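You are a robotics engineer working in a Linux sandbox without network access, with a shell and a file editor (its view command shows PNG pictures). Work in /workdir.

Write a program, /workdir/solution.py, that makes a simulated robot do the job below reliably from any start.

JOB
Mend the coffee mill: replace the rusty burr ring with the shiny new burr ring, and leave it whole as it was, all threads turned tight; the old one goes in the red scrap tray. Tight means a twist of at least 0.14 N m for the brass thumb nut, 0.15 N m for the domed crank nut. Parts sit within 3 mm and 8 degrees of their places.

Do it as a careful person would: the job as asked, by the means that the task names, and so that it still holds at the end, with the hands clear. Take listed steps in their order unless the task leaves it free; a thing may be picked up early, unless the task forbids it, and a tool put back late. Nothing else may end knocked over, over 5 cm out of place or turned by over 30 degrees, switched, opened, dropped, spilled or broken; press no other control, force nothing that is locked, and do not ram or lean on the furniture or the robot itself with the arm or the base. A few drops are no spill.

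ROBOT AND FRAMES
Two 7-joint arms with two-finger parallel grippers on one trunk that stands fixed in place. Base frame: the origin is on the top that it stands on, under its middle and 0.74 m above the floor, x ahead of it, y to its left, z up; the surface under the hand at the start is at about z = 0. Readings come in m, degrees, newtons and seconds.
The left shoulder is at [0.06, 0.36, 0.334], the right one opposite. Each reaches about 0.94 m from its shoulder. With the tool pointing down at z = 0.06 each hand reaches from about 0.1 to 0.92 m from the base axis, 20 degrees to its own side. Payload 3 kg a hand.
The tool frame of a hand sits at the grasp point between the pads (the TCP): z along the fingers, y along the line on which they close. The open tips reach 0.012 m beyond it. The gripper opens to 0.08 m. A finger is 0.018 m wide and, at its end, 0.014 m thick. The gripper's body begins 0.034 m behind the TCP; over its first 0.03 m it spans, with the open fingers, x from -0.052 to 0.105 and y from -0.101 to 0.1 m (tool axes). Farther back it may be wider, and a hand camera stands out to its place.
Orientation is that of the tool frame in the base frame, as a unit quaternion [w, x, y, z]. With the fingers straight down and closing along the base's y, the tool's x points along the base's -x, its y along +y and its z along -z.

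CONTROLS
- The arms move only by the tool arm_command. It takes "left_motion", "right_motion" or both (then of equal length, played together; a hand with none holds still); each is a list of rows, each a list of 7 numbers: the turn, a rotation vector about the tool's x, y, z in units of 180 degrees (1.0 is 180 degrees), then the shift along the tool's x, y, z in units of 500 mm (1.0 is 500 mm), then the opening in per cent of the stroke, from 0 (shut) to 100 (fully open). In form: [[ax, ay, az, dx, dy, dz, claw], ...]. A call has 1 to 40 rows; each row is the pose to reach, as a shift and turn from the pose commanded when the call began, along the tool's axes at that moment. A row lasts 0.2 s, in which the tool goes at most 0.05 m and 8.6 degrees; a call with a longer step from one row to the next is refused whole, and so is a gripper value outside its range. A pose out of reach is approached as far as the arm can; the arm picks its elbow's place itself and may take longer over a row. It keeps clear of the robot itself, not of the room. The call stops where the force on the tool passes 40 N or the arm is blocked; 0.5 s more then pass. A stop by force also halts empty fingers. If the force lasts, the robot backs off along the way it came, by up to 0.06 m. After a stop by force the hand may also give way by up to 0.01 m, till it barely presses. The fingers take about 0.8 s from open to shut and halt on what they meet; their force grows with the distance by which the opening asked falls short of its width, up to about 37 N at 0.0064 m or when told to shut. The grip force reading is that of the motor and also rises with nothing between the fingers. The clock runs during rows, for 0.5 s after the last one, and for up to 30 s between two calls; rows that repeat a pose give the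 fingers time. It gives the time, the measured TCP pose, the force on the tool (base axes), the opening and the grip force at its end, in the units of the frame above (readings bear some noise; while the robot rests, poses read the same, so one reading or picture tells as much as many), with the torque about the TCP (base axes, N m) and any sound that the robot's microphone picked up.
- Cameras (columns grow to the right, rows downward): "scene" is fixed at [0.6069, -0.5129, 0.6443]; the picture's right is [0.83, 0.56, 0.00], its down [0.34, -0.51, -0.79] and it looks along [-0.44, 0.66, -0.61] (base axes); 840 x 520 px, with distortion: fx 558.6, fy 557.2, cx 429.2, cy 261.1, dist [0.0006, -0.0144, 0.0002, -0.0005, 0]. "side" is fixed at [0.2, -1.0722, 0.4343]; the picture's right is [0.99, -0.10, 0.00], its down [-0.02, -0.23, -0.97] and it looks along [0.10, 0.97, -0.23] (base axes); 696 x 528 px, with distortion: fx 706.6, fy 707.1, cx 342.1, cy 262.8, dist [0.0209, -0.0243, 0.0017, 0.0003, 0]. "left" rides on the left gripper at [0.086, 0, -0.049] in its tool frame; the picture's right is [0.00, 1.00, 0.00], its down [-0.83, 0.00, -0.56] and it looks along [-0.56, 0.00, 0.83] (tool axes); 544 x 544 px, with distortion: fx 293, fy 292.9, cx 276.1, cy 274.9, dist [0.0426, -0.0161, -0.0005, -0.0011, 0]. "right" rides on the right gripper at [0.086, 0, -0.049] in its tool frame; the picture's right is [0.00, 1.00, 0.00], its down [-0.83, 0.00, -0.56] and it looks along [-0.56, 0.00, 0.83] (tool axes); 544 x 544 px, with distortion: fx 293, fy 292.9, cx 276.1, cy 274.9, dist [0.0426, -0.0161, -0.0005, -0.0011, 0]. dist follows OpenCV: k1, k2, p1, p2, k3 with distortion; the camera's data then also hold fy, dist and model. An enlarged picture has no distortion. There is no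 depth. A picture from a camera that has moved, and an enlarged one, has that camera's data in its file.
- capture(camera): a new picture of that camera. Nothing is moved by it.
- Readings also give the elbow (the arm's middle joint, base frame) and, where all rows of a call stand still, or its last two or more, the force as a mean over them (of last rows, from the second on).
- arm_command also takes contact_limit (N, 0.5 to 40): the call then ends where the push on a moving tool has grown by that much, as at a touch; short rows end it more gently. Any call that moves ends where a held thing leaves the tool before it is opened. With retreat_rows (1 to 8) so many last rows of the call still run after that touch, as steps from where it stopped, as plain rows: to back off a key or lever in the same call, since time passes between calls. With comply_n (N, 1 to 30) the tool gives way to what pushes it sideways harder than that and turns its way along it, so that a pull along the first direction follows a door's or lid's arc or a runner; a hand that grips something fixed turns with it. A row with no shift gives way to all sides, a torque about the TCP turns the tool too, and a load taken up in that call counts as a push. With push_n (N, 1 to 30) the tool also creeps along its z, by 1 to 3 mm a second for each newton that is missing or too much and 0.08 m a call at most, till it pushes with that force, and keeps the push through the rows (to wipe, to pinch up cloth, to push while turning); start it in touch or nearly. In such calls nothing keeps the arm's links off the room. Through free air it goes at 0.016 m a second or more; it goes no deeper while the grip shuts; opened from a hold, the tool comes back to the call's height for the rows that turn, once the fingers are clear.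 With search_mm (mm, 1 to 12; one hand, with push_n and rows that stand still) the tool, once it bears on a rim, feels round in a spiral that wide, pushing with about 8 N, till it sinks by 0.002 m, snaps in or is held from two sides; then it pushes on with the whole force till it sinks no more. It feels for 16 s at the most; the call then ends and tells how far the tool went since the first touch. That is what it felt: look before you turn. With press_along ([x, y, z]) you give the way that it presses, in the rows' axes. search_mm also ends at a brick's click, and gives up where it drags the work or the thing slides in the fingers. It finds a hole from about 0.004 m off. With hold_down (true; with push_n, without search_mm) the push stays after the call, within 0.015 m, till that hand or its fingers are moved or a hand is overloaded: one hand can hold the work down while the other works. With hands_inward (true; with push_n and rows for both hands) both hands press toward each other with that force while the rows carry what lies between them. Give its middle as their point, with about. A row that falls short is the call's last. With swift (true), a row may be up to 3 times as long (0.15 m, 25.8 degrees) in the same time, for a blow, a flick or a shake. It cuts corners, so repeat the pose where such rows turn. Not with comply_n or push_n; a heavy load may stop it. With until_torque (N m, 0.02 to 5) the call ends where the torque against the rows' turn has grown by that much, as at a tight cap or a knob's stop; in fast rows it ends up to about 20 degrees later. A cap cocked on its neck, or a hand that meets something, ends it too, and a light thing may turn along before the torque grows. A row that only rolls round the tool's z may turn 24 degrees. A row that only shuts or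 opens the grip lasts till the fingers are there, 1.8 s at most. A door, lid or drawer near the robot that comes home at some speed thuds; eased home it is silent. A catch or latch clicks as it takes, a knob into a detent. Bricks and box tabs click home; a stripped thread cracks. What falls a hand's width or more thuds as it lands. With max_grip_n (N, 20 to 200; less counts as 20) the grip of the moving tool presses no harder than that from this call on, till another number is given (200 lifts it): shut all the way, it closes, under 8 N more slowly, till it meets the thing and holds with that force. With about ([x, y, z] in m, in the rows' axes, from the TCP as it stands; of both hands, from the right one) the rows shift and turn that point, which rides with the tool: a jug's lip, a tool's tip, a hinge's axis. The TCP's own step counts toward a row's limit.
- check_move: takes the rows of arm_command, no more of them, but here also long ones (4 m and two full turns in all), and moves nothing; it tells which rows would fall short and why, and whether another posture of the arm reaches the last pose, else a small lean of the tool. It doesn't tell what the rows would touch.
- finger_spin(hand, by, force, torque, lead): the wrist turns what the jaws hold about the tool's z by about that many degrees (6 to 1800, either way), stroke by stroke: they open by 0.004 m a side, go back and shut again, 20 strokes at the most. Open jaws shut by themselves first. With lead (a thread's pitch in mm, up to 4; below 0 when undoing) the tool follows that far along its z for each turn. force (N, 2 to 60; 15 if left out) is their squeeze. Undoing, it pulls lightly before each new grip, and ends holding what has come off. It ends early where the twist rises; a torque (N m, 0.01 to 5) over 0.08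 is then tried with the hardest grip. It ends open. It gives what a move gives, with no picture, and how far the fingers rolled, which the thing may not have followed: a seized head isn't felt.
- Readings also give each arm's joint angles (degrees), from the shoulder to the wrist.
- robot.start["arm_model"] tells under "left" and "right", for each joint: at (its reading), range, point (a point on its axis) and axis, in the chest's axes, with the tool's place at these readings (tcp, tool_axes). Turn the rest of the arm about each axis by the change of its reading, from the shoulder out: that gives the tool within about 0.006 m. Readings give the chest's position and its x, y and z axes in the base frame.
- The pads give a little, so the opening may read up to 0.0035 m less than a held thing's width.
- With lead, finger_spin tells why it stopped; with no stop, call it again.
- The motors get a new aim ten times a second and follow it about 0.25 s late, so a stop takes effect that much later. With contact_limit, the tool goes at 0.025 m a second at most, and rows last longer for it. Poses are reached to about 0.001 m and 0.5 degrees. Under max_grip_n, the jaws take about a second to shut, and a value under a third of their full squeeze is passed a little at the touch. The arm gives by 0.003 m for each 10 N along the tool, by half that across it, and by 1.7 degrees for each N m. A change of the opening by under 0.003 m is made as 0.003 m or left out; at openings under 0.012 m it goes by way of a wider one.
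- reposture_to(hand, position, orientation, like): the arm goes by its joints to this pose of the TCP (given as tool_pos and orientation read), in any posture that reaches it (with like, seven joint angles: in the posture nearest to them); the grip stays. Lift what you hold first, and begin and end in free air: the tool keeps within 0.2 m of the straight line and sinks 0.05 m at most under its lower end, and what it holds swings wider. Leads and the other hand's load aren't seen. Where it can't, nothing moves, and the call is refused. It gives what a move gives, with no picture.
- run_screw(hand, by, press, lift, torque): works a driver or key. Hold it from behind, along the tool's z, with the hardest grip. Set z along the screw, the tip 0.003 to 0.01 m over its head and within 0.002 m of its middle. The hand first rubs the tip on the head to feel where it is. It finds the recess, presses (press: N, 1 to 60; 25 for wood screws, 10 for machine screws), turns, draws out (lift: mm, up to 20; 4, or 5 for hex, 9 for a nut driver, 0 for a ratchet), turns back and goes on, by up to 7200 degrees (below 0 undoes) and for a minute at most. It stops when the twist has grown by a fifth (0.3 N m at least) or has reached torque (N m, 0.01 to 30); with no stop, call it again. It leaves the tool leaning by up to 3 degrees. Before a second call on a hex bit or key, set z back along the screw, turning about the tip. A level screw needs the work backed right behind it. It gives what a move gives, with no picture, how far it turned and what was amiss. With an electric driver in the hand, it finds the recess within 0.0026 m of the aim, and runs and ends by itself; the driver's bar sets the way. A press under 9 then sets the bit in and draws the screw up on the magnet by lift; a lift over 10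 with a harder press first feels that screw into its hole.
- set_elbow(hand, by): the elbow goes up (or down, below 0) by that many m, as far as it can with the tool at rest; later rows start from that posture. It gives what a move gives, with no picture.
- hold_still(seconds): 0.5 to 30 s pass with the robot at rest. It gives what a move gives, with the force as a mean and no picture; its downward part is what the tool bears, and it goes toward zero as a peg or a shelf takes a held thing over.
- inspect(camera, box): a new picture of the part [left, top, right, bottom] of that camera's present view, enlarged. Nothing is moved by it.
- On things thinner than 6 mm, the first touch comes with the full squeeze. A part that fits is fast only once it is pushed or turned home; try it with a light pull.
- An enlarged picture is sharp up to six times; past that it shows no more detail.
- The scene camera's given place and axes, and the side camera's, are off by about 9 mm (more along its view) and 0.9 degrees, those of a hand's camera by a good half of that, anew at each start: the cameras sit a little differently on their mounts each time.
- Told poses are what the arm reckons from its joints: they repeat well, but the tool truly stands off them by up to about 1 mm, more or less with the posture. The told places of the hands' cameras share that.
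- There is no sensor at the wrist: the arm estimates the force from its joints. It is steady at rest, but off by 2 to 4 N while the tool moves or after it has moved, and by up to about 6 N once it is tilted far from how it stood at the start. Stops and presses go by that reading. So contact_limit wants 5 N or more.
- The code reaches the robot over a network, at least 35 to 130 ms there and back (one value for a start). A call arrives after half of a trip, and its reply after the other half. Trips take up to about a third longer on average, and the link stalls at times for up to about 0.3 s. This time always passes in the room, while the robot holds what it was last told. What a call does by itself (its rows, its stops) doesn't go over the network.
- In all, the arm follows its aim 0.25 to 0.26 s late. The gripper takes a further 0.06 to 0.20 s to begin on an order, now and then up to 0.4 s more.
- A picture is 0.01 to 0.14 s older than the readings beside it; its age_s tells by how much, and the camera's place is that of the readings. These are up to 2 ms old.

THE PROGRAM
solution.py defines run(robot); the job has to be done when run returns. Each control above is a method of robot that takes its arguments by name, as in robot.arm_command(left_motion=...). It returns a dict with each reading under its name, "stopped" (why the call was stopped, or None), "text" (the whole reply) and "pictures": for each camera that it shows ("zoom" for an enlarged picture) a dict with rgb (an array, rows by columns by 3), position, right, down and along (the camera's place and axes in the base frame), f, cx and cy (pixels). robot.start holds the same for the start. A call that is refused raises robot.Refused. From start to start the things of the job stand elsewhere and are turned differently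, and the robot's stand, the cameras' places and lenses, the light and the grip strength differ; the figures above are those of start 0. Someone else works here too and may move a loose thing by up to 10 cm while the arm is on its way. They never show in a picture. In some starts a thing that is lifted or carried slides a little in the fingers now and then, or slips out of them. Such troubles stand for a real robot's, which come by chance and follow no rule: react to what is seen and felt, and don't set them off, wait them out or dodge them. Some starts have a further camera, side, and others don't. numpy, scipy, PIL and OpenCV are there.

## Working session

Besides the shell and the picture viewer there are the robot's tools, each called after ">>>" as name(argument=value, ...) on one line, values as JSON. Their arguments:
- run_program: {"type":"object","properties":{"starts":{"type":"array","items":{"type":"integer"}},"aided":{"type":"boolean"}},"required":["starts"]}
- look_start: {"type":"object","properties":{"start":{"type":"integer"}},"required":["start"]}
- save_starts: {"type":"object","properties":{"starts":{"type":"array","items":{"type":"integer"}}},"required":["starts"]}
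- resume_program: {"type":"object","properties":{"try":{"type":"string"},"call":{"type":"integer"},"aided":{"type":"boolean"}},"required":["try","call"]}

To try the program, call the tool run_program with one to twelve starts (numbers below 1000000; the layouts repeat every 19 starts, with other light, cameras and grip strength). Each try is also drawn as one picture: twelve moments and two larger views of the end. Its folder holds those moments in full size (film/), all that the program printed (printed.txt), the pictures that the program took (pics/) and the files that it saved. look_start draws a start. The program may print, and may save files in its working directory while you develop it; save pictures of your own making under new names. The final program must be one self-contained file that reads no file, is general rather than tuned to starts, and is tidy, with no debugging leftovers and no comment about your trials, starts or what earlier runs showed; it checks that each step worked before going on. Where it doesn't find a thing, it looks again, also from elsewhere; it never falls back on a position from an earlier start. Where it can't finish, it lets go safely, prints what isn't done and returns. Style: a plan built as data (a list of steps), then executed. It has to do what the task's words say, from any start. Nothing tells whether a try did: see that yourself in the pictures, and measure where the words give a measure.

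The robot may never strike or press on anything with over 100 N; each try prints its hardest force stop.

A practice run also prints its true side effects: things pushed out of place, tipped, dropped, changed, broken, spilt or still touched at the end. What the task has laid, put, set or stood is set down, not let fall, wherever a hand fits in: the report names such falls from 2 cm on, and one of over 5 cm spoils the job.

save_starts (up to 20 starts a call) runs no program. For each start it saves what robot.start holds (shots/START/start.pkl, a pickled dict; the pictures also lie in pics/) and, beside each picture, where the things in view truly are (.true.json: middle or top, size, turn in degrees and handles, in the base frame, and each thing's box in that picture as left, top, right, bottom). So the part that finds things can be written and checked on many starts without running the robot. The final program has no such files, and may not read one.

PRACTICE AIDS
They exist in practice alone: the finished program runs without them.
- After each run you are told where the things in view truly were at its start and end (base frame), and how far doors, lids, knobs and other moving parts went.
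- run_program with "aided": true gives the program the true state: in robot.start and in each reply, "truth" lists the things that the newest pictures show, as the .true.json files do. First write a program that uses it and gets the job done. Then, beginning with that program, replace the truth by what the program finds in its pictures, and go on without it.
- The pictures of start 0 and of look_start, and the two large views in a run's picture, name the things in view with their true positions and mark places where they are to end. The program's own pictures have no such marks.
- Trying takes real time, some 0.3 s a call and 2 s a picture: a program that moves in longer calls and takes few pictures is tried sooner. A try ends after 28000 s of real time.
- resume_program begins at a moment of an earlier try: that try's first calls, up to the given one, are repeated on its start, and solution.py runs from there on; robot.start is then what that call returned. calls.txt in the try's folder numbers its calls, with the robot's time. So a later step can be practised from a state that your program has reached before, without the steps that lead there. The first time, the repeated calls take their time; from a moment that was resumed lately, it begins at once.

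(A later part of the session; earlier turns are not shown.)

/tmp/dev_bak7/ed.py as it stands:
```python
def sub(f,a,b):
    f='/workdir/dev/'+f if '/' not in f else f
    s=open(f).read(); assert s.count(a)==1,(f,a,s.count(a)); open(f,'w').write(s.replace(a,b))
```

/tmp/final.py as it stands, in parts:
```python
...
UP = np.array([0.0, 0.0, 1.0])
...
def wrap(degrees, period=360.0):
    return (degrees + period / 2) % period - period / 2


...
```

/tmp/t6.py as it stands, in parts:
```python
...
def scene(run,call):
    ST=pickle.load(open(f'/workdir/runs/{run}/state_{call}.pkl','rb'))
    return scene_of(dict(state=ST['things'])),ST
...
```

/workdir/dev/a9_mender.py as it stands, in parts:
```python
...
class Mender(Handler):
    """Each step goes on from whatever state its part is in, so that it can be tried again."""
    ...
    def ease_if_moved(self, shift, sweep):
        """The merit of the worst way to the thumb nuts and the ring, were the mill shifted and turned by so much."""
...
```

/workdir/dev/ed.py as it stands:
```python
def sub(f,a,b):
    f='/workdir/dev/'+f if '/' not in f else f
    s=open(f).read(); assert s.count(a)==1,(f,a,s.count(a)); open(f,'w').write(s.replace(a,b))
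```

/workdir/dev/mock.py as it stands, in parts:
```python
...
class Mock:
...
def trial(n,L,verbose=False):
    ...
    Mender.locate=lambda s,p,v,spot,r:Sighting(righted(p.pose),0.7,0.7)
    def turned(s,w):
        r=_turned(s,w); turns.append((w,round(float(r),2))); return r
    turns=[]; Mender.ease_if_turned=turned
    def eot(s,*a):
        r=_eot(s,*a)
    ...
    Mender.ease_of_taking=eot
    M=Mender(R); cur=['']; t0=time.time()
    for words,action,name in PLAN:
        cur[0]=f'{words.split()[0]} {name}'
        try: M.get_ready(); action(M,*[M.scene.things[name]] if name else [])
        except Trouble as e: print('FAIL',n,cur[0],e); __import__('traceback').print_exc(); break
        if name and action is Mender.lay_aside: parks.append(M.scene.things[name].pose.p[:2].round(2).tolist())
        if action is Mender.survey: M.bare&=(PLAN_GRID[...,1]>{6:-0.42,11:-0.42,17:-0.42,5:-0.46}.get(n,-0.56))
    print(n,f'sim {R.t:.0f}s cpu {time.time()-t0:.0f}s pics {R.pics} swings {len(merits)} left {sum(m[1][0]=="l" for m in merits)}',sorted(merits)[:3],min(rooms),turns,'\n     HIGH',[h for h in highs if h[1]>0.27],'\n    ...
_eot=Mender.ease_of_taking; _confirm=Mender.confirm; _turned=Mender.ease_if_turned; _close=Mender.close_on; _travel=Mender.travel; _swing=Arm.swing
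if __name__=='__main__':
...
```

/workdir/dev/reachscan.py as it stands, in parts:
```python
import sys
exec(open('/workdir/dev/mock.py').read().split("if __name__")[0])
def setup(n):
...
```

```bash
cd /workdir; cat dev/a7_things.py dev/a8_worker.py
```

```text
# ---------------------------------------------------------------- the things of the job

# hold: the tool in the part's frame; fits: whether the part can go into the mill in this grip;
# slide: how far the closing fingers push the part along the tool's y
Grip = namedtuple('Grip', 'hold width drawback fits slide', defaults=[0.0, True, 0.0])
# twist: what counts as tight (N m); floor: the rise under which the hand does not follow the nut down;
# sectors: (lowest, highest) tool yaws in the mill's frame that leave room for strokes
Thread = namedtuple('Thread', 'twist floor sectors')
# How a fallen part is met. rests: the (tip, roll) in which it may lie, besides upright;
# handle: the piece by which it is taken then; point: where on that piece
Fallen = namedtuple('Fallen', 'rests handle point')
# period: the turn after which it looks the same (0: round); spins: the turns that leave it as good as it was;
# entry: how far over its seat it is clear of the spindle or stud; play: how far over it it may be let go
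Kind = namedtuple('Kind', 'shape colours period spins grips entry play fallen thread', defaults=[(0,), (), 0.0, 0.0, None, None])

ANY_SPIN, SQUARELY = range(0, 360, 15), Pose(0 * UP)
RING_KIND = Kind(
    RING, RING_COLOURS, 180, (0, 180),
    [Grip(tool(0.024 * UP + 0.006 * heading(yaw), yaw, 45), 0.044 if yaw else 0.036, 0.45 * bool(yaw)) for yaw in (0, 105, 135)],
    0.096, 0.004, Fallen([(90, roll) for roll in (15, 45, 90, 135, 165)], RING, 0.013 * UP))
HOPPER_KIND = Kind(
    HOPPER, HOPPER_COLOURS, 180, (0,), [Grip(tool(0.055 * UP, yaw), 0.0638) for yaw in ANY_SPIN],
    0.089, 0.0035, Fallen([(87, 76), (87, 90), (87, 104), (180, 0)], CUP, 0.047 * UP))
CRANK_KIND = Kind(
    CRANK, CRANK_COLOURS, 360, (0,),
    [Grip(tool(0.014 * UP, yaw), 0.0193, 0.001 * abs(yaw)) for yaw in (0, 15, -15, 180, 165, -165)],
    0.032, 0.005, Fallen([(90, 90), (90, -90)], KNOB.at(KNOB_REACH, 0), vec(KNOB_REACH, 0, 0.026)))
KNOB_GRIPS = [Grip(tool(vec(KNOB_REACH, 0, 0.029), yaw), 0.023, 0.002 * abs(wrap(yaw, 180)))
              for yaw in (0, 30, -30, 150, 180, 210)]
SPINDLE_GRIPS = [Grip(tool(0.175 * UP, yaw), 0.005) for yaw in range(0, 360, 45)]
THUMB_NUT_KIND = Kind(
    THUMB_NUT, THUMB_NUT_COLOURS, 0, ANY_SPIN, [Grip(tool(0.0135 * UP, 0), 0.0209)],
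    0.018, 0.002, Fallen([(45, 0), (90, 0), (180, 0)], THUMB_NUT, 0.012 * UP),
    Thread(0.14, 0.0055, [(middle + low, middle + high) for middle in (STUD_BEARING, STUD_BEARING + 180)
                          for low, high in product(np.linspace(-47.5, 47.5, 5), repeat=2) if low < high]))
DOME_NUT_KIND = Kind(
    DOME_NUT, DOME_NUT_COLOURS, 0, ANY_SPIN, [Grip(tool(0.0133 * UP, 0), 0.023)],
    0.018, 0.002, Fallen([(48, 0), (90, 0), (180, 0)], DOME_NUT, 0.012 * UP),
    Thread(0.15, 0.0, [(low, low + span) for span in (167, 119, 71, 47) for low in range(0, 360, 20)]))


def settled(pose):
    """Whether a thing with this pose stands upright on the table or in the tray."""
    return pose.tilt < 0.1 and pose.p[2] < TRAY_FLOOR + 1e-4


def righted(pose):
    """The pose that a leaning thing drops back into."""
    return standing(pose.p * [1, 1, 0], bearing(Rotation.align_vectors([UP], [pose.R[:, 2]])[0].apply(pose.R[:, 0])))


class Thing:
    """A thing on the table, or a part with its seat in the mill's frame.

    A part is fitted while it is on its spindle or stud, where it may stand askew or at a rise over its seat.
    It is astray from a fall till it has been seen standing upright again.
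    """

    def __init__(self, name, kind, seat=None, fitted=False):
        self.name, self.kind, self.seat, self.fitted = name, kind, seat, fitted
        self.pose, self.met, self.known, self.astray = None, False, False, False
        self.rise, self.askew, self.spurned = 0.0, SQUARELY, []
        self.shifts, self.vain_shifts, self.vain_hunts = 0, 0, 0
        corners = kind.shape.corners
        self.middle = (corners.min(0) + corners.max(0)) / 2
        self.radius = np.linalg.norm(corners - self.middle, axis=1).max()
        self.small = bool(self.radius < 0.04)

    @property
    def perch(self):
        """Its pose in the mill's frame while it is on its spindle or stud."""
        return (self.seat @ self.askew).raised(self.rise)

    @property
    def lift(self):
        """How far over its seated place the fingers take it on the mill."""
        return max(self.rise, self.kind.thread.floor) if self.kind.thread else self.rise

    def note_perch(self, off):
        """Notes that it is on its spindle or stud, at this pose against its seat."""
        yaw = wrap(off.yaw, self.kind.period) if self.kind.period else 0.0
        seated = np.hypot(*off.p[:2]) < 0.004 and off.p[2] < 0.0045 and off.tilt < 7 and abs(yaw) < 15
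        self.fitted, self.astray, self.rise = True, False, 0.0 if seated else max(off.p[2], 0.001)
        self.askew = SQUARELY if seated or self.kind.thread else standing(off.p * [1, 1, 0], yaw)

    def least_turned(self, pose):
        """Of the poses that look like this one, the one that is turned least from where it was."""
        return min((pose @ standing(0 * UP, spin) for spin in range(0, 360, self.kind.period or 360)), key=self.pose.angle_to)

    def laid(self, R):
        """The pose in which it touches the ground with these axes, its middle over the origin."""
        return Pose(-R @ self.middle * [1, 1, 0] - (self.kind.shape.corners @ R[2]).min() * UP, R)


class Scene:
    """Where the things are believed to be."""

    def __init__(self):
        self.mill = Thing('coffee mill', Kind(BOX, BOX_COLOURS, 90))
        self.tray = Thing('scrap tray', Kind(TRAY, TRAY_COLOURS, 180))
        self.leaflet = Thing('leaflet', Kind(LEAFLET, LEAFLET_COLOURS, 360))
        self.parts = [Thing('domed nut', DOME_NUT_KIND, standing(0.161 * UP), True),
                      Thing('crank', CRANK_KIND, standing(0.147 * UP), True),
                      Thing('first thumb nut', THUMB_NUT_KIND, standing(STUDS[0] + 0.095 * UP), True),
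                      Thing('second thumb nut', THUMB_NUT_KIND, standing(STUDS[1] + 0.095 * UP), True),
                      Thing('hopper', HOPPER_KIND, standing(PLATE_TOP * UP, STUD_BEARING), True),
                      Thing('rusty burr ring', RING_KIND._replace(colours=RUSTY_RING_COLOURS), standing(0.082 * UP), True),
                      Thing('new burr ring', RING_KIND, standing(0.082 * UP))]
        self.things = {thing.name: thing for thing in [self.mill, self.tray, self.leaflet] + self.parts}
        # Poses of the mill: as it was found, as it stood before it made way for a part, and where work on it went wrong
        self.mill_home, self.mill_berth, self.awkward_poses = None, None, []

    def pose(self, thing):
        return self.mill.pose @ thing.perch if thing.fitted else thing.pose

    def shape(self, thing, without=()):
        """A thing's shape in its own frame; the mill's takes in the parts that are on it."""
        parts = [part for part in self.parts if part.fitted and thing is self.mill and part not in without]
        return sum((part.kind.shape.placed(part.perch) for part in parts), thing.kind.shape)

    @property
    def loose(self):
        """The things that are not on their seats, nor in the hand, nor lost."""
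        return [thing for thing in self.things.values() if thing.pose and not thing.fitted and (thing.known or not thing.astray)]

    def bulk(self, *without):
        """The shape of all that stands on the table but for some things."""
        return sum((self.shape(thing, without).placed(thing.pose) for thing in self.loose if thing not in without), Shape())

    def in_tray(self, points):
        return (np.abs(self.tray.pose.into(points)) < [0.055, 0.04, 0.03]).all(-1)


# ---------------------------------------------------------------- moving about

TRAVEL_HEIGHT, OVERVIEW_HEIGHT, HOVER = 0.26, 0.46, 0.06
READY = [0, -15, 0, 105, 0, 90, 0]

# inside: the part in the tool's frame; seen: the same as the last picture showed it
Load = namedtuple('Load', 'part grip inside seen')


class Pilot:
    """Gets the working arm about the table, with the other one out of its way."""

    def __init__(self, robot):
        self.arm, self.idle = self.right, self.left = Arm(robot, 'right'), Arm(robot, 'left')
        self.scene, self.planner = Scene(), Planner(self.arm.chain)
        self.load, self.way_out = None, []

    @property
    def load_shape(self):
        return self.load.part.kind.shape.placed(self.load.inside) if self.load else Shape()

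    def balls(self, width=None):
        return hand_balls(self.arm.width if width is None else width, self.load_shape)

    def stow_idle_arm(self):
        """Folds the idle arm up and turns it away from the mill."""
        idle, mill = self.idle, self.scene.mill.pose
        away = abs(bearing(idle.chain.shoulder - mill.p)) if mill else 140
        idle.fold([-np.clip(away, 100, 160), 25, 0, 50, 0, 95, 0])
        self.planner.mind(idle.chain, idle.joints)

    def change_arms(self):
        self.rise(0.4)
        self.arm.fold(READY)
        self.arm, self.idle, self.planner = self.idle, self.arm, Planner(self.idle.chain)
        self.stow_idle_arm()
        self.arm.fold(READY)

    def rise(self, height=TRAVEL_HEIGHT):
        """Backs out the way the hand came, and goes up to a height."""
        arm = self.arm
        while self.way_out:
            step = self.way_out[-1] - arm.aim.p
            if step[2] > 0.002:
                arm.approach(arm.aim.shifted(step if np.hypot(*step[:2]) > 0.02 else step * UP))
            self.way_out.pop()
        if arm.aim.p[2] < height - 0.002:
            arm.approach(arm.aim.at_height(height))

    def ease_wrist(self):
        """Rolls the hand away from the ends of its range."""
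        arm = self.arm
        back = np.degrees(arm.chain.limits[6].mean() - arm.joints[6]) * (arm.chain.axes[6] @ arm.chain.tcp.R[:, 2])
        arm.go(arm.aim @ Pose(0 * UP, turn('z', np.clip(back, -30, 30))))

    def swings(self, route):
        """Ways by the joints to a pose over a route's start, as (room, height, pose, posture), roomy and low ones first."""
        arm, chain, things, swings = self.arm, self.arm.chain, self.scene.bulk(), []
        for aside, height in product((0, 0.08), TRAVEL_HEIGHT + np.array([0, 0.06, 0.12, 0.18])):
            over = route.path[0].at_height(max(height, route.path[0].p[2])).shifted(aside * heading(-50))
            start, up = chain.solve(arm.aim.at_height(max(height, arm.aim.p[2])), arm.joints[None])
            goal, reached = chain.solve(over, route.posture[None])
            if up[0] and reached[0]:
                swings.append((self.planner.swing_room(start[0], goal[0], self.balls(), things), height, over, goal[0]))
        return sorted(swings, key=lambda swing: 0.05 * swing[1] - min(swing[0], 0.027))

    def travel(self, route):
        """Goes up, over the things and to the first pose of a route; a wide swing is made in stages."""
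        arm = self.arm
        self.rise()
        for stages in (1, 3):
            swings = self.swings(route)
            for _, height, over, posture in swings if stages == 1 else [swing for swing in swings[:1] if swing[0] > 0.015]:
                self.rise(height)
                stops = np.degrees(np.linspace(arm.joints, posture, stages + 1)[1:-1])
                if all(arm.fold(stop) and not arm.stopped for stop in stops) and arm.swing(over, posture):
                    arm.insist(not arm.stopped)
                    return arm.approach(route.path[0])
        self.rise(min(arm.aim.p[2] + 0.04, OVERVIEW_HEIGHT))
        self.ease_wrist()
        return False

    def routes(self, options, width=None, spared=(), planner=None):
        """The usable ones of some paths, best first; the hand may come close to the spared things."""
        return (planner or self.planner).routes(options, self.balls(width), self.scene.bulk(), self.scene.bulk(*spared))

    def ease(self, options, width=None, spared=(), planner=None):
        """The merit of the best of some paths."""
        return max((route.merit for route in self.routes(options, width, spared, planner)), default=HOPELESS)

    def begin(self, options, width=None, spared=()):
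        """Brings the tool to the start of the best of some paths, and gives that route."""
        for _ in range(8):
            routes = self.routes(options, width, spared)
            if not routes:
                break
            path = routes[0].path
            if self.travel(routes[0]) and self.arm.reaches(path):
                self.way_out = [pose.p for pose in path[:path.index(lowest(path))]]
                return routes[0]
            options = [(drawback + 0.2 * (lowest(other).angle_to(lowest(path)) < 10), other, choice)
                       for drawback, other, choice in options if other is not path]
        raise NoWay('the hand finds no way there')


# ---------------------------------------------------------------- looking for things

OVERVIEW_PLACES = [vec(0.27, -0.15), vec(0.27, 0.19), vec(0.42, 0.0), vec(0.2, 0.03), vec(0.4, 0.36), vec(0.42, -0.36)]
GOOD_COLOUR, GOOD_MATCH, SURE_MATCH, GOOD_EVIDENCE, SURE_EVIDENCE = 0.7, 0.33, 0.53, 0.27, 0.38
ROUND_ON_TABLE = ON_TABLE * [1, 1, 1, 1, 1, 0]
SEARCH_REACH = 0.07
LEDGES = (0.092, 0.144)

# score: the evidence of each picture by itself; support: how well all of them agree on the pose
Sighting = namedtuple('Sighting', 'pose score support')


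def on_mill(point):
    return point[2] > 0.06


class Finder(Pilot):
    """Keeps the scene up to date with the camera of the working hand."""

    def __init__(self, robot):
        super().__init__(robot)
        self.overviews, self.bare = [], np.zeros(PLAN_GRID.shape[:2], bool)

    def go_over(self, place):
        """Holds the camera high over a place, looking down; tells whether the arm gets there."""
        try:
            self.begin([(0.004 * abs(yaw - 10) + 0.46 - height + 2 * short,
                         [tool(vec(*place[:2], height) + (0.06 - short) * heading(yaw), yaw, 22 - 140 * short)], None)
                        for yaw in range(-80, 131, 30) for height in (OVERVIEW_HEIGHT, 0.38) for short in (0, 0.15)])
        except NoWay:
            return False
        self.arm.insist(self.arm.go(self.arm.aim, None if self.load else FULL_OPENING))
        return True

    def add_overview(self, place):
        if self.go_over(place):
            self.overviews.append(self.arm.look(load=self.load_shape))

    def in_the_way(self, thing):
        """All that may hide a thing."""
        return self.scene.bulk(thing) + self.planner.body + self.planner.own_pedestal

    def look_at(self, thing, pose=None):
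        return self.arm.look((pose or self.scene.pose(thing)).out(thing.middle), 1.7 * thing.radius + 0.03, self.load_shape)

    def views_from(self, poses, look):
        views = []
        for pose in poses:
            self.arm.insist(self.arm.go(pose, rest=1))
            views.append(look())
        return views

    def best_match(self, thing, views, guesses, reach):
        """The pose near one of the guesses that the pictures bear out best, and its support."""
        shape, others = self.scene.shape(thing), self.in_the_way(thing)

        def fit(guess, reach):
            if settled(guess):
                return match(views, shape, guess, ON_TABLE if thing.kind.period else ROUND_ON_TABLE, reach, others)
            level, freedom = standing(guess.out(thing.middle)), ADRIFT if len(views) > 1 else ON_TABLE
            found, support = match(views, shape.placed(level.inv() @ guess), level, freedom, reach, others)
            found = found @ level.inv() @ guess
            ground = TRAY_FLOOR * self.scene.in_tray(found.p)
            stands = found.tilt < 8 and abs(found.p[2] - ground) < 0.004
            return fit(righted(found).raised(ground), reach) if stands else (found, support)

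        return fit(max((fit(guess, reach) for guess in guesses), key=lambda found: found[1])[0], 0.002)

    def wider_match(self, thing, views, guesses, reach):
        """The same, with a second try from shifted and turned places if the first is not convincing."""
        pose, support = self.best_match(thing, views, guesses, reach)
        if support > SURE_MATCH:
            return pose, support
        shifted = [guesses[0].shifted(0.007 * heading(way)).spun(spin) for way in range(0, 360, 90) for spin in (-6, 6)]
        turned = [guesses[0].spun(spin) for spin in range(-42, 43, 7) if not thing.small]
        return self.best_match(thing, views, [pose] + shifted + turned, 0.007)

    def guesses(self, thing, least=GOOD_COLOUR):
        """Places in the overviews that have a thing's colours."""
        period = 0 if thing.small else thing.kind.period
        found = colour_search(self.overviews, thing.kind.colours, period, self.in_the_way(thing)) if self.overviews else []
        return [guess for score, guess in found if score > least]

    def identify(self, thing, guess):
        """Looks closely at a place and notes the thing's pose if it stands there."""
        if not self.go_over(guess.p):
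            return False
        period = thing.kind.period or 360
        spins = range(0, period, 20) if thing.kind.period and thing.small else range(0, 360, period)
        if thing.met and not thing.small:
            spins = [thing.pose.yaw - guess.yaw + wrap(guess.yaw - thing.pose.yaw, period)]
        fit = self.best_match if thing.small else self.wider_match
        pose, support = fit(thing, [self.look_at(thing, guess)], [guess.spun(spin) for spin in spins], 0.007)
        if support > GOOD_MATCH:
            thing.pose, thing.known, thing.met = pose, True, True
        return thing.known

    def seek(self, thing, afresh):
        """Searches for an upright thing: over the place where it last was, then from other places."""
        if afresh:
            self.overviews = []
        if thing.met and self.identify(thing, thing.pose):
            return
        for place in [None] * (not afresh) + ([thing.pose.p] if thing.pose else []) + OVERVIEW_PLACES:
            if place is not None:
                self.add_overview(place)
            if any(self.identify(thing, guess) for guess in self.guesses(thing)):
                return

    def find(self, thing, afresh=True):
        thing.known = False
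        if not thing.astray:
            self.seek(thing, afresh)
        if not thing.known and thing.met and thing.kind.fallen:
            self.hunt(thing)
        if not thing.known:
            raise Trouble(f'the {thing.name} was not found')

    def measure(self, thing, poses):
        """Looks at a thing from some poses and notes where exactly it is; it has to be about where it was believed."""
        views, believed = self.views_from(poses, partial(self.look_at, thing)), thing.pose
        if thing.small and all(self.in_the_way(thing).hides(believed.out([thing.middle]), view.camera.p)[0] for view in views):
            return
        pose, support = self.wider_match(thing, views, [believed], 0.005)
        thing.known = support > GOOD_MATCH
        if thing.kind.fallen and support < SURE_MATCH:
            score = evidence(views, thing.kind.shape.placed(pose), self.in_the_way(thing))
            other = self.locate(thing, views, believed.out(thing.middle), 0.015)
            if other.score > GOOD_EVIDENCE and other.score + other.support > score + support + 0.15:
                pose, thing.known = other.pose, True
            elif thing.astray:
                thing.known = score > 0.6 * GOOD_EVIDENCE and thing.known
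        if not thing.known:
            raise Trouble(f'the {thing.name} is not where it was')
        thing.pose, thing.astray = pose, not settled(pose)
        if np.linalg.norm(pose.p - believed.p) > 0.008 or pose.angle_to(believed) > 12 or settled(pose) != settled(believed):
            raise Trouble(f'the {thing.name} has moved')

    # ---- parts that have fallen

    def resting_places(self, part, spot, reach):
        """Patches of points round a spot, on the table or up on the mill, each with a way in which a part could lie there."""
        others, step = self.in_the_way(part), part.radius / 10
        offsets = np.arange(-reach, reach + step, step)
        strips = np.array_split(offsets, 1 + len(offsets) // 24)
        for xs, ys, level in product(strips, strips, LEDGES if on_mill(spot) else [0]):
            points = layer(spot[:2] + list(product(xs, ys)), level)
            points[:, 2] += TRAY_FLOOR * self.scene.in_tray(points)
            borne = (others.distance(points - 0.005 * UP) < 0.006) | (not level)
            points = points[borne & (others.distance(points + 0.01 * UP) > 0.004)]
            for tip, roll in [(0, 0), *part.kind.fallen.rests] if len(points) else []:
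                yield points, part.laid(turn('y', tip) @ turn('z', roll))
        if on_mill(spot):
            near = np.arange(-0.006, 0.0061, 0.002)
            yield (self.scene.mill.pose @ part.seat).out(list(product(near, near, np.arange(0, 0.021, 0.002)))), SQUARELY

    def locate(self, part, views, spot, reach):
        """The likeliest sighting of a part round a spot, however it lies."""
        shape, others, step, rough, found = part.kind.shape, self.in_the_way(part), part.radius / 10, [], []
        for points, laid in self.resting_places(part, spot, reach):
            yaws = range(0, 360, 10) if part.kind.period or 1 < laid.tilt < 179 else [0]
            score, place = edge_scan(views, shape.placed(laid), points, yaws, step)
            rough.append((score, place @ laid))
        guesses = [guess for _, guess in sorted(rough, key=lambda item: -item[0])[:8]]
        for guess in guesses + [guess.raised(0.005) for guess in guesses if settled(guess)]:
            pose, support = self.best_match(part, views, [guess], 2 * step)
            corners, ground = pose.out(shape.corners), TRAY_FLOOR * self.scene.in_tray(pose.p)
            floats = corners[:, 2].min() > ground + 0.0035 and others.distance(corners).min() > 0.004
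            score = evidence(views, shape.placed(pose), others) - 0.1 * floats
            found.append(Sighting(part.least_turned(pose), score, support))
        return max(found, default=Sighting(None, 0.0, 0.0),
                   key=lambda seen: seen.score + seen.support + 0.08 * settled(seen.pose))

    def views_round(self, part, spot):
        """Two slanting pictures of the ground round a spot, from sides on which little hides it."""
        others, options = self.in_the_way(part), []
        probes = spot + layer(np.r_[disc(0.02, 6), disc(0.05, 10)], 0.01)
        probes = probes[others.distance(probes) > 0]
        for back, first, (drawback, apart) in product((0.12, 0.04), range(0, 360, 30), ((0, 90), (0.1, 60), (0.5, 30))):
            path = [tool(spot * [1, 1, 0.5] + TRAVEL_HEIGHT * UP - back * heading(yaw), yaw) for yaw in (first, first + apart)]
            hidden = sum(others.hides(probes, (pose @ self.arm.mount).p).sum() for pose in path)
            options.append((drawback + 3 * (0.12 - back) + 0.15 * hidden, path, None))
        path = self.begin(options, FULL_OPENING).path
        self.arm.insist(self.arm.grip(FULL_OPENING))
        return self.views_from(path, partial(self.arm.look, spot, 2 * (SEARCH_REACH + part.radius)))

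    def spots_to_search(self, part):
        """Where a lost part may be: on the mill or under the place of its fall, where its colours show, or farther round."""
        mill, lost_at = self.scene.mill.pose.p, part.pose.out(part.middle) * [1, 1, 0]
        if level_gap(lost_at, mill) < 0.13 and on_mill(part.pose.p):
            yield mill + 0.11 * UP
        yield lost_at
        self.overviews = []
        for place in [lost_at] + OVERVIEW_PLACES[:2]:
            self.add_overview(place)
        yield from [guess.out(part.middle) * [1, 1, 0] for guess in self.guesses(part, 0.5)]
        rounds = 1 + part.vain_hunts % 3
        spots = [lost_at + 0.12 * rounds * heading(way) for way in range(0, 360, 60 // rounds)]
        yield from [spot for spot in spots if self.bare[np.linalg.norm(PLAN_GRID - spot[:2], axis=2) < SEARCH_REACH].any()]

    def hunt(self, part):
        """Searches for a part that may lie any way up, and notes how it lies if it is found."""
        pose, score, part.astray = None, GOOD_EVIDENCE, True
        for spot in self.spots_to_search(part):
            with suppress(NoWay):
                seen = self.locate(part, self.views_round(part, spot), spot, SEARCH_REACH)
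                pose, score = (seen.pose, seen.score) if seen.score > score else (pose, score)
            if score > SURE_EVIDENCE:
                break
        part.vain_hunts = 0 if pose else part.vain_hunts + 1
        if pose:
            part.pose, part.known = pose, True
            off = (self.scene.mill.pose @ part.seat).inv() @ pose
            if np.hypot(*off.p[:2]) < 0.011 and -0.004 < off.p[2] < (0.009 if part.kind.thread else 0.025) and off.tilt < 20:
                part.note_perch(off)

    # ---- the first look round

    def calibrate(self):
        """Finds how the camera sits on the hand from three views of the whole mill."""
        arm, mill = self.arm, self.scene.mill
        facing, options = bearing(mill.pose.p - arm.chain.shoulder), []
        for first, step, height, beyond in product(range(-90, 61, 30), (70, 50), (0.24, 0.29), (0, 0.07)):
            path = [tool(mill.pose.p + height * UP + beyond * heading(facing), facing + first + i * step) for i in range(3)]
            options.append((0.002 * abs(first + 30) + 0.01 * (70 - step) + 2 * (height - 0.24) + 10 * beyond, path, None))
        views = self.views_from(self.begin(options).path, partial(arm.look, mill.pose.p + 0.12 * UP, 0.23))
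        for shift in [0 * UP] + [reach * heading(way) for reach in (0.008, 0.016) for way in range(0, 360, 60)]:
            fits = []
            for spin in range(0, 360, 90) if arm is self.right else [0]:
                pose = mill.pose.shifted(shift).spun(spin)
                for view in views:
                    view.mount = NOMINAL_MOUNT
                for reach in (0.024, 0.012, 0.004):
                    pose, support = match(views, self.scene.shape(mill), pose, ON_TABLE, reach, mount_play=MOUNT_PLAY)
                fits.append((support, pose, views[0].mount))
            support, pose, mount = max(fits, key=lambda fit: fit[0])
            if support > 0.55:
                mill.pose, arm.mount = pose if arm is self.right else mill.pose, mount
                return
        raise Trouble('the camera could not be set up on the mill')

    def survey(self):
        """Puts the left arm away, finds the things and sets up the camera."""
        scene = self.scene
        if not self.overviews:
            self.idle.go(self.idle.aim.raised(0.06))
            self.rise(0.44)
            self.stow_idle_arm()
        self.overviews, scene.mill.met = [], False
        for place in OVERVIEW_PLACES:
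            self.add_overview(place)
            for thing in (scene.mill, scene.leaflet):
                thing.pose = (self.guesses(thing) or [None])[0]
            if len(self.overviews) > 1 and scene.mill.pose and scene.leaflet.pose:
                break
        self.find(scene.mill, afresh=False)
        self.stow_idle_arm()
        self.calibrate()
        scene.mill_home = scene.mill.pose
        for view in self.overviews:
            view.mount = self.arm.mount
            bare = (colour_maps(view)['bare'] > 0.5) & ~covered(view, view.hand)
            pixels = view.pixels(np.dstack([PLAN_GRID, np.zeros(self.bare.shape)])).astype(np.float32)
            self.bare |= cv2.remap(bare.astype(np.uint8), pixels, None, cv2.INTER_NEAREST) > 0
        scene.leaflet.pose = (self.guesses(scene.leaflet) or [scene.leaflet.pose])[0]
        self.find(scene.tray, afresh=False)
        self.find(scene.things['new burr ring'], afresh=False)
```

```bash
cd /workdir; sed -n 278,435p dev/a9_mender.py
```

```text
    def usable_grips(self, part):
        """The grips in which a part can be brought to its seat, each with its drawback there."""
        scene, grips = self.scene, []
        for grip in [grip for grip in part.kind.grips if grip.hold not in part.spurned] or part.kind.grips:
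            routes = self.planner.routes(self.mill_options(part, [grip], False), hand_balls(grip.width),
                                         scene.bulk(part), scene.bulk(part, scene.mill))
            grips += [grip._replace(drawback=min(2 - route.merit, 0.7)) for route in routes[:1]]
        return grips or part.kind.grips

    def work_in(self, rest):
        """Brings the held part down to a pose; if it catches, it is felt in, or aimed afresh if it has turned in the grip."""
        arm, play = self.arm, self.load.part.kind.play
        self.lower(rest)
        for tries_left in range(4, -1, -1):
            aimed = self.load.inside
            if self.shortfall(rest) > 0.0015:
                arm.go(arm.aim, rest=4)
                self.check_load()
            if self.shortfall(rest) < play or not tries_left:
                return self.shortfall(rest) < play
            if abs(wrap((arm.pose @ aimed).yaw - (arm.pose @ self.load.inside).yaw)) > 0.7 and not self.load.part.kind.thread:
                clear = rest.raised(self.shortfall(rest) + 0.004) @ self.load.inside.inv()
                arm.insist(arm.go(arm.aim.raised(0.004), shift=0.002) and arm.go(clear, shift=0.002))
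                self.lower(rest)
            else:
                arm.feel_in()

    def insert(self, part):
        """Lowers the held part onto its seat, or a nut onto the start of its thread, and lets go of it."""
        arm = self.arm
        try:
            visit = self.visit(part, [self.load.grip], False)
        except NoWay:
            part.spurned.append(self.load.grip.hold)
            self.distrust_grip()
            raise
        rise = THREAD_LENGTH if part.kind.thread else 0
        rest = visit.seat.raised(rise)
        goal = rest @ self.load.inside.inv()
        arm.insist(arm.go(goal.raised(part.kind.entry - rise), shift=0.02))
        if not self.work_in(rest):
            arm.insist(arm.go(arm.aim.at_height(goal.p[2] + part.kind.entry + 0.01), shift=0.003, contact_limit=14))
            self.distrust_grip()
            raise Trouble(f'the {part.name} does not go home')
        self.let_go(STROKE_GAP if part.kind.thread else 0.016)
        part.fitted, part.rise = True, rise
        return visit._replace(seat=visit.seat.shifted((part.pose.p - rest.p) * [1, 1, 0]))

    def confirm(self, part, looks):
        """Makes sure by pictures that a part sits in its place on the mill, and gives its pose against its seat."""
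        scene, mill = self.scene, self.scene.mill
        self.rise()
        views = self.views_from(looks, partial(self.look_at, mill)) + [self.look_at(part)]
        mill.pose, _ = self.wider_match(mill, views[:-1], [mill.pose], 0.006)
        seat, others = mill.pose @ part.seat, scene.shape(mill, [part]).placed(mill.pose)
        freedom = ON_SEAT * [1, 1, 1, 1, 1, bool(part.kind.period)]
        starts = [seat.raised(rise).spun(spin) for rise in (0, 0.004, 0.008, 0.014)
                  for spin in ((-10, -5, 0, 5, 10) if part.kind is CRANK_KIND else (0,))]
        pose, support = max((match(views, part.kind.shape, start, freedom, 0.003, others) for start in starts),
                            key=lambda fit: fit[1] - 15 * min(abs(fit[0].p[2] - seat.p[2]), 0.006))
        if support < GOOD_MATCH:
            part.pose, part.fitted, part.known, part.astray = seat, False, False, True
            raise Trouble(f'the {part.name} is not on its seat')
        part.note_perch(seat.inv() @ pose)
        if part.rise:
            raise Trouble(f'the {part.name} is not right down')
        return seat.inv() @ pose

    # ---- off the table and onto it

    def ease_of_taking(self, part, grips, planner=None):
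        return self.ease(table_options(part.pose, part.kind.spins, grips), opening_for(*grips), [part], planner)

    def pick_up(self, part, grips):
        arm = self.arm
        spin, grip, looks = self.begin(table_options(part.pose, part.kind.spins, grips), opening_for(*grips), [part]).choice
        arm.insist(arm.grip(opening_for(grip)))
        self.measure(part, looks)
        if not grip.fits:
            grip = min(makeshift_grips(part, bool(grip.slide)), default=None, key=lambda other, planned=grip.hold: (
                (part.pose @ other.hold).angle_to(arm.aim) + 1000 * np.linalg.norm(other.hold.p - planned.p)))
            if not grip or (part.pose @ grip.hold).angle_to(arm.aim) > 18:
                raise Trouble(f'the {part.name} does not lie as it seemed to')
        self.close_on(part, grip, part.pose.spun(spin))
        self.take_up(part, grip, part.pose.spun(spin))
        outward = (arm.aim.p - self.scene.mill.pose.p) * [1, 1, 0]
        if 0.03 < np.linalg.norm(outward) < CLEAR_OF_CUP:
            arm.insist(arm.go(arm.aim.shifted(CLEAR_OF_CUP * unit(outward) - outward + 0.003 * UP), shift=0.003))
        arm.insist(arm.go(arm.aim.raised(0.03), shift=0.01))

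    def free_places(self, part):
        """Places on the bare table, handy for the arm and away from its edge and from other things, best first."""
        scene, cells = self.scene, np.dstack([PLAN_GRID, np.full(self.bare.shape, 0.015)])[::3, ::3]
        room = cv2.distanceTransform(self.bare.astype(np.uint8), cv2.DIST_L2, 5)[::3, ::3] * CELL
        off_robot = (self.planner.body + self.planner.own_pedestal + BACK_WALL).distance(cells)
        room, off_edge = np.minimum(room, off_robot - 0.08), np.minimum(inland(self.bare)[::3, ::3], off_robot)
        for thing in scene.loose:
            margin = 0.05 if thing in (scene.mill, scene.leaflet) or thing.kind is RING_KIND else 0.01
            room = np.minimum(room, solid(thing.pose.out(thing.kind.shape.corners)).distance(cells) - margin)
        room, hopper = np.minimum(room, np.linalg.norm(cells - scene.mill_home.p, axis=2) - 0.11), scene.things['hopper']
        for kept in self.free_places(hopper)[:1] if hopper.fitted and part is not hopper else []:
            room = np.minimum(room, np.linalg.norm(cells - kept, axis=2) - hopper.radius - 0.01)
        reach = np.linalg.norm((cells - self.right.chain.shoulder)[..., :2], axis=2)
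        merit = (np.minimum(room - part.radius, 0.035) - 0.25 * np.maximum(np.abs(reach - 0.53) - 0.11, 0) -
                 0.2 * np.maximum(0.2 - off_edge, 0) - 0.06 * np.linalg.norm(cells - TABLE_MIDDLE, axis=2) -
                 (room < part.radius - 0.02))
        places = []
        while len(places) < 8 and merit.max() > -0.5:
            places.append(cells[np.unravel_index(merit.argmax(), merit.shape)] * [1, 1, 0])
            merit[np.linalg.norm(cells - places[-1], axis=2) < 0.05] = -1
        return places

    def placings(self, places, step=0.05):
        """Options for putting the held part down with its middle at one of these points, each a step worse than the last."""
        part, grip, inside, _ = self.load
        laid, options = part.laid(np.eye(3)) if grip.fits else attitude(part, inside), []
        for (rank, point), yaw in product(enumerate(places), range(0, 360, 30)):
            place = standing(point, yaw) @ laid
            down = place @ inside.inv()
            handy = abs(wrap(down.yaw + 180 - bearing(point - self.arm.chain.shoulder) - 30))
            options += [(drawback + step * rank + 0.001 * handy,
                         [down.at_height(TRAVEL_HEIGHT).shifted(slant), down.raised(HOVER), down.raised(0.003)], place)
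                        for drawback, slant in [(0, 0 * UP)] + SLANTS * (rank == 0)]
        return options

    def set_down(self, options, tray=None):
        """Puts the held part down at the best of some (drawback, path, place) options, and sees how it stands."""
        arm, (part, grip, _, _) = self.arm, self.load
        _, path, _, place = self.begin(options, grip.width + RELEASE_GAP)
        if tray:
            self.measure(tray, [path[0].toward(path[1], 0.4)])
        self.check_load()
        goal = place @ self.load.inside.inv()
        arm.insist(arm.go(goal.raised(HOVER)))
        if arm.go(goal.raised(0.018), shift=0.005, contact_limit=10):
            self.lower(place.raised(0.001))
        if self.shortfall(place) > 0.003:
            self.check_load()
            self.lower(place.raised(0.001))
        if self.shortfall(place) > (0.006 if grip.fits else 0.025):
            self.bare &= np.linalg.norm(PLAN_GRID - place.p[:2], axis=2) > 0.02
            self.distrust_grip()
            raise Trouble(f'something is in the way under the {part.name}')
        self.let_go(RELEASE_GAP)
        if grip.fits:
            part.pose = standing(part.pose.p, part.pose.yaw).at_height(place.p[2])
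            self.measure(part, [arm.aim.raised(HOVER)])
        else:
            self.find(part)

    def park(self):
        """Puts the held part on the table; a ring is turned so that it can be taken again in a grip that fits the mill."""
        part, grip = self.load.part, self.load.grip
        options = self.placings(self.free_places(part))
        if part.kind is RING_KIND and not grip.fits and self.arm is self.right:
            things, grips = self.scene.bulk(), self.usable_grips(part)
            balls, ranked = hand_balls(opening_for(*grips)), []
            for drawback, path, place in [option for option in options if option[0] < 0.3]:
```

```bash
cd /workdir; python3 - <<'EOF'
exec(open('/workdir/dev/ed.py').read())
sub('/workdir/dev/mock.py',"""    def turned(s,w):
        r=_turned(s,w); turns.append((w,round(float(r),2))); return r
    turns=[]; Mender.ease_if_turned=turned
""","""    def carry(s,ch):
        a=s.scene.mill.pose; e0=s.ease_if_moved(0*UP,0)
        def fnd(s,t,afresh=True): t.known=True
        keep=Mender.find; Mender.find=fnd; R.W=0.005
        try: _carry(s,ch)
        finally: Mender.find=keep
        b=s.scene.mill.pose; turns.append((cur[0],(b.p-a.p)[:2].round(3).tolist(),round(wrap(b.yaw-a.yaw)),round(float(e0),2),round(float(s.ease_if_moved(0*UP,0)),2))); L['coffee mill']=b
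    def visit(s,p,g,u):
        v=_visit(s,p,g,u)
        if p.kind.thread: sweeps.append(round(v.sweep))
        return v
    turns=[]; sweeps=[]; Mender.carry_mill=carry; Mender.visit=visit
""")
sub('/workdir/dev/mock.py',"_turned=Mender.ease_if_turned;","_carry=Mender.carry_mill; _visit=Mender.visit;")
sub('/workdir/dev/mock.py',"min(rooms),turns,'\\n     HIGH'","min(rooms),'\\n     MOVES',turns,sweeps,'\\n     HIGH'")
EOF
cat dev/vlib.py | head -20; time python3 dev/mock.py 14
```

```text
import glob,json,pickle,time,os
for _f in sorted(glob.glob('/workdir/dev/a[0-9]_*.py')): exec(compile(open(_f).read(),_f,'exec'))
def load_views(f,tags=None):
    out=[]
    for v in pickle.load(open(f,'rb')):
        if tags and v['tag'] not in tags: continue
        p=dict(v['pic'])
        if 'dist' in p:
            p['rgb']=cv2.undistort(p['rgb'],np.array([[p['f'],0,p['cx']],[0,p['fy'],p['cy']],[0,0,1]]),np.array(p['dist']))
        w=View(p,finger_shape(v['width']),NOMINAL_MOUNT); w.tag=v['tag']; w.truth=v.get('truth',[]); out.append(w)
    return out
def png_view(f,width,mount=NOMINAL_MOUNT):
    p=json.load(open(f.replace('.png','.json'))); p['rgb']=cv2.imread(f)[...,::-1].copy()
    if 'dist' in p: p['rgb']=cv2.undistort(p['rgb'],np.array([[p['f'],0,p['cx']],[0,p['fy'],p['cy']],[0,0,1]]),np.array(p['dist']))
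    return View(p,finger_shape(width),mount)
def overlay(view,shapes,scale=1.5,gamma=0.7):
    im=cv2.resize((255*(view.image/255)**gamma).astype(np.uint8)[...,::-1],None,fx=scale,fy=scale,interpolation=cv2.INTER_CUBIC).copy()
    allS=sum(shapes,Shape())
    for s in shapes:
        pts,_=view.outline(s,allS,spacing=4)
14 sim 1000s cpu 37s pics 116 swings 39 left 3 [(0.59, 'r screw second thumb nut'), (1.07, 'l fit new burr ring'), (1.17, 'r fit new burr ring')] (0.016, 0.016, 'fit new burr ring') 
     MOVES [] [167, 95, 71, -95, -71, -167, -167] 
     HIGH [] 
     PARK [[0.36, -0.01], [0.49, -0.26], [0.42, -0.04], [0.35, 0.22], [0.38, -0.19]]
real	0m37.779s
user	0m36.739s
sys	0m0.396s
```

>>> save_starts(starts=[223,206])

```text
shots/223: start.pkl, pics/000_scene.true.json, pics/000_right.true.json, pics/000_left.true.json, pics/000_side.true.json
shots/206: start.pkl, pics/000_scene.true.json, pics/000_right.true.json, pics/000_left.true.json, pics/000_side.true.json
```

```bash
cd /workdir; ls shots | tr '\n' ' '; grep -n "ease\|carry\|STEP" runs/070_start223/log.txt | head -60
```

```text
0 1 10 11 12 13 14 15 16 17 18 19 2 206 223 24 29 3 30 33 4 43 5 6 7 8 9 1:STEP survey  call 0 t0
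52:STEP lay_aside domed nut call 39 t58.7
109:STEP lay_aside crank call 75 t162.7
149:STEP lay_aside first thumb nut call 102 t201.2
150:  =ease_if_turned  0 1.35
211:STEP lay_aside second thumb nut call 140 t331.3
212:  =ease_if_turned  0 1.35
276:STEP lay_aside second thumb nut call 184 t498.0
277:  =ease_if_turned  0 -0.75
278:  =ease_if_turned  -90 -9.00
279:  =ease_if_turned  -75 -9.00
280:  =ease_if_turned  -60 -9.00
281:  =ease_if_turned  -45 -9.00
282:  =ease_if_turned  -30 -9.00
283:  =ease_if_turned  -15 -9.00
284:  =ease_if_turned  15 -9.00
285:  =ease_if_turned  30 -9.00
286:  =ease_if_turned  45 -9.00
287:  =ease_if_turned  60 -9.00
288:  =ease_if_turned  75 -9.00
289:  =ease_if_turned  90 -9.00
307:STEP lay_aside second thumb nut call 195 t517.1
308:  =ease_if_turned  0 -1.25
309:  =ease_if_turned  -90 -9.00
310:  =ease_if_turned  -75 -9.00
311:  =ease_if_turned  -60 -9.00
312:  =ease_if_turned  -45 -9.00
313:  =ease_if_turned  -30 -9.00
314:  =ease_if_turned  -15 -9.00
315:  =ease_if_turned  15 -9.00
316:  =ease_if_turned  30 -9.00
317:  =ease_if_turned  45 -9.00
318:  =ease_if_turned  60 -9.00
319:  =ease_if_turned  75 -9.00
320:  =ease_if_turned  90 -9.00
338:STEP lay_aside second thumb nut call 206 t531.9
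339:  =ease_if_turned  0 -1.75
340:  =ease_if_turned  -90 -9.00
341:  =ease_if_turned  -75 -9.00
342:  =ease_if_turned  -60 -9.00
343:  =ease_if_turned  -45 -9.00
344:  =ease_if_turned  -30 -9.00
345:  =ease_if_turned  -15 -9.00
346:  =ease_if_turned  15 -9.00
347:  =ease_if_turned  30 -9.00
348:  =ease_if_turned  45 -9.00
349:  =ease_if_turned  60 -9.00
350:  =ease_if_turned  75 -9.00
351:  =ease_if_turned  90 -9.00
369:STEP lay_aside second thumb nut call 217 t546.6
370:  =ease_if_turned  0 -2.25
371:  =ease_if_turned  -90 -9.00
372:  =ease_if_turned  -75 -9.00
373:  =ease_if_turned  -60 -9.00
374:  =ease_if_turned  -45 -9.00
375:  =ease_if_turned  -30 -9.00
376:  =ease_if_turned  -15 -9.00
377:  =ease_if_turned  15 -9.00
378:  =ease_if_turned  30 -9.00
379:  =ease_if_turned  45 -9.00
```

```bash
cd /workdir; (python3 dev/mock.py 223,206,5,10,11,12 > /tmp/m1.txt 2>&1 &  python3 dev/mock.py 15,16,33,43,24,29 > /tmp/m2.txt 2>&1; wait); cat /tmp/m1.txt /tmp/m2.txt | grep -v "PARK\|HIGH" | cut -c1-430
```

```text
223 sim 1000s cpu 34s pics 116 swings 39 left 3 [(0.59, 'r screw second thumb nut'), (1.07, 'l fit new burr ring'), (1.17, 'r fit new burr ring')] (0.017, 0.017, 'fit new burr ring') 
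     MOVES [] [167, 95, 71, -95, -71, -167, -167] 
206 sim 930s cpu 17s pics 109 swings 36 left 0 [(1.16, 'r put rusty burr ring'), (1.3, 'r fit new burr ring'), (1.47, 'r fit new burr ring')] (0.03, 0.071, 'take hopper') 
     MOVES [] [167, 95, 95, -95, -95, -167, -167] 
5 sim 969s cpu 27s pics 111 swings 38 left 0 [(1.22, 'r put rusty burr ring'), (1.25, 'r fit new burr ring'), (1.25, 'r fit new burr ring')] (0.032, 0.055, 'take hopper') 
     MOVES [('take first thumb nut', [0.04, -0.0], 0, 0.82, 1.88), ('stand None', [-0.04, 0.0], 0, 1.88, 0.82)] [167, 95, 95, -95, -95, -167, -167] 
10 sim 972s cpu 37s pics 111 swings 38 left 0 [(1.11, 'r put rusty burr ring'), (1.37, 'r screw second thumb nut'), (1.56, 'r screw second thumb nut')] (0.03, 0.03, 'fit crank') 
     MOVES [('take first thumb nut', [0.0, 0.0], 60, 0.18, 1.82), ('stand None', [0.0, 0.0], -60, 1.82, 0.18)] [167, 95, 95, -95, -95, -167, -167] 
11 sim 937s cpu 18s pics 109 swings 36 left 0 [(0.55, 'r screw second thumb nut'), (0.82, 'r fit new burr ring'), (0.99, 'r put rusty burr ring')] (-0.001, -0.001, 'find None') 
     MOVES [] [167, 95, 95, -95, -95, -167, -167] 
12 sim 978s cpu 32s pics 111 swings 38 left 0 [(0.74, 'r put rusty burr ring'), (1.29, 'r fit new burr ring'), (1.75, 'r fit crank')] (0.026, 0.026, 'take crank') 
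     MOVES [('take first thumb nut', [0.0, 0.0], -75, -0.78, 1.89), ('stand None', [0.0, 0.0], 75, 1.89, -0.78)] [167, 95, 95, -95, -95, -167, -167] 
15 sim 982s cpu 46s pics 111 swings 38 left 0 [(1.23, 'r put rusty burr ring'), (1.42, 'r fit new burr ring'), (1.43, 'r screw domed nut')] (0.02, 0.02, 'find None') 
     MOVES [('take first thumb nut', [0.0, 0.0], -60, -1.19, 1.88), ('stand None', [0.0, 0.0], 60, 1.88, -1.19)] [119, 95, 95, -95, -95, -119, -119] 
16 sim 930s cpu 18s pics 109 swings 36 left 0 [(1.16, 'r put rusty burr ring'), (1.3, 'r fit new burr ring'), (1.47, 'r fit new burr ring')] (0.03, 0.071, 'take hopper') 
     MOVES [] [167, 95, 95, -95, -95, -167, -167] 
33 sim 1001s cpu 36s pics 116 swings 39 left 3 [(0.59, 'r screw second thumb nut'), (1.07, 'l fit new burr ring'), (1.16, 'r fit new burr ring')] (0.016, 0.016, 'fit new burr ring') 
     MOVES [] [167, 95, 71, -95, -71, -167, -167] 
43 sim 968s cpu 27s pics 111 swings 38 left 0 [(1.22, 'r put rusty burr ring'), (1.25, 'r fit new burr ring'), (1.26, 'r fit new burr ring')] (0.032, 0.055, 'take hopper') 
     MOVES [('take first thumb nut', [0.04, -0.0], 0, 0.82, 1.88), ('stand None', [-0.04, 0.0], 0, 1.88, 0.82)] [167, 95, 95, -95, -95, -167, -167] 
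24 sim 968s cpu 25s pics 111 swings 38 left 0 [(1.21, 'r put rusty burr ring'), (1.25, 'r fit new burr ring'), (1.25, 'r fit new burr ring')] (0.032, 0.055, 'take hopper') 
     MOVES [('take first thumb nut', [0.04, -0.0], 0, 0.82, 1.88), ('stand None', [-0.04, 0.0], 0, 1.88, 0.82)] [167, 95, 95, -95, -95, -167, -167] 
29 sim 972s cpu 32s pics 111 swings 38 left 0 [(1.11, 'r put rusty burr ring'), (1.46, 'r screw second thumb nut'), (1.6, 'r screw second thumb nut')] (0.005, 0.005, 'find None') 
     MOVES [('take first thumb nut', [0.0, 0.0], 60, 0.26, 1.85), ('stand None', [0.0, 0.0], -60, 1.85, 0.26)] [167, 95, 95, -95, -95, -167, -167] 
```

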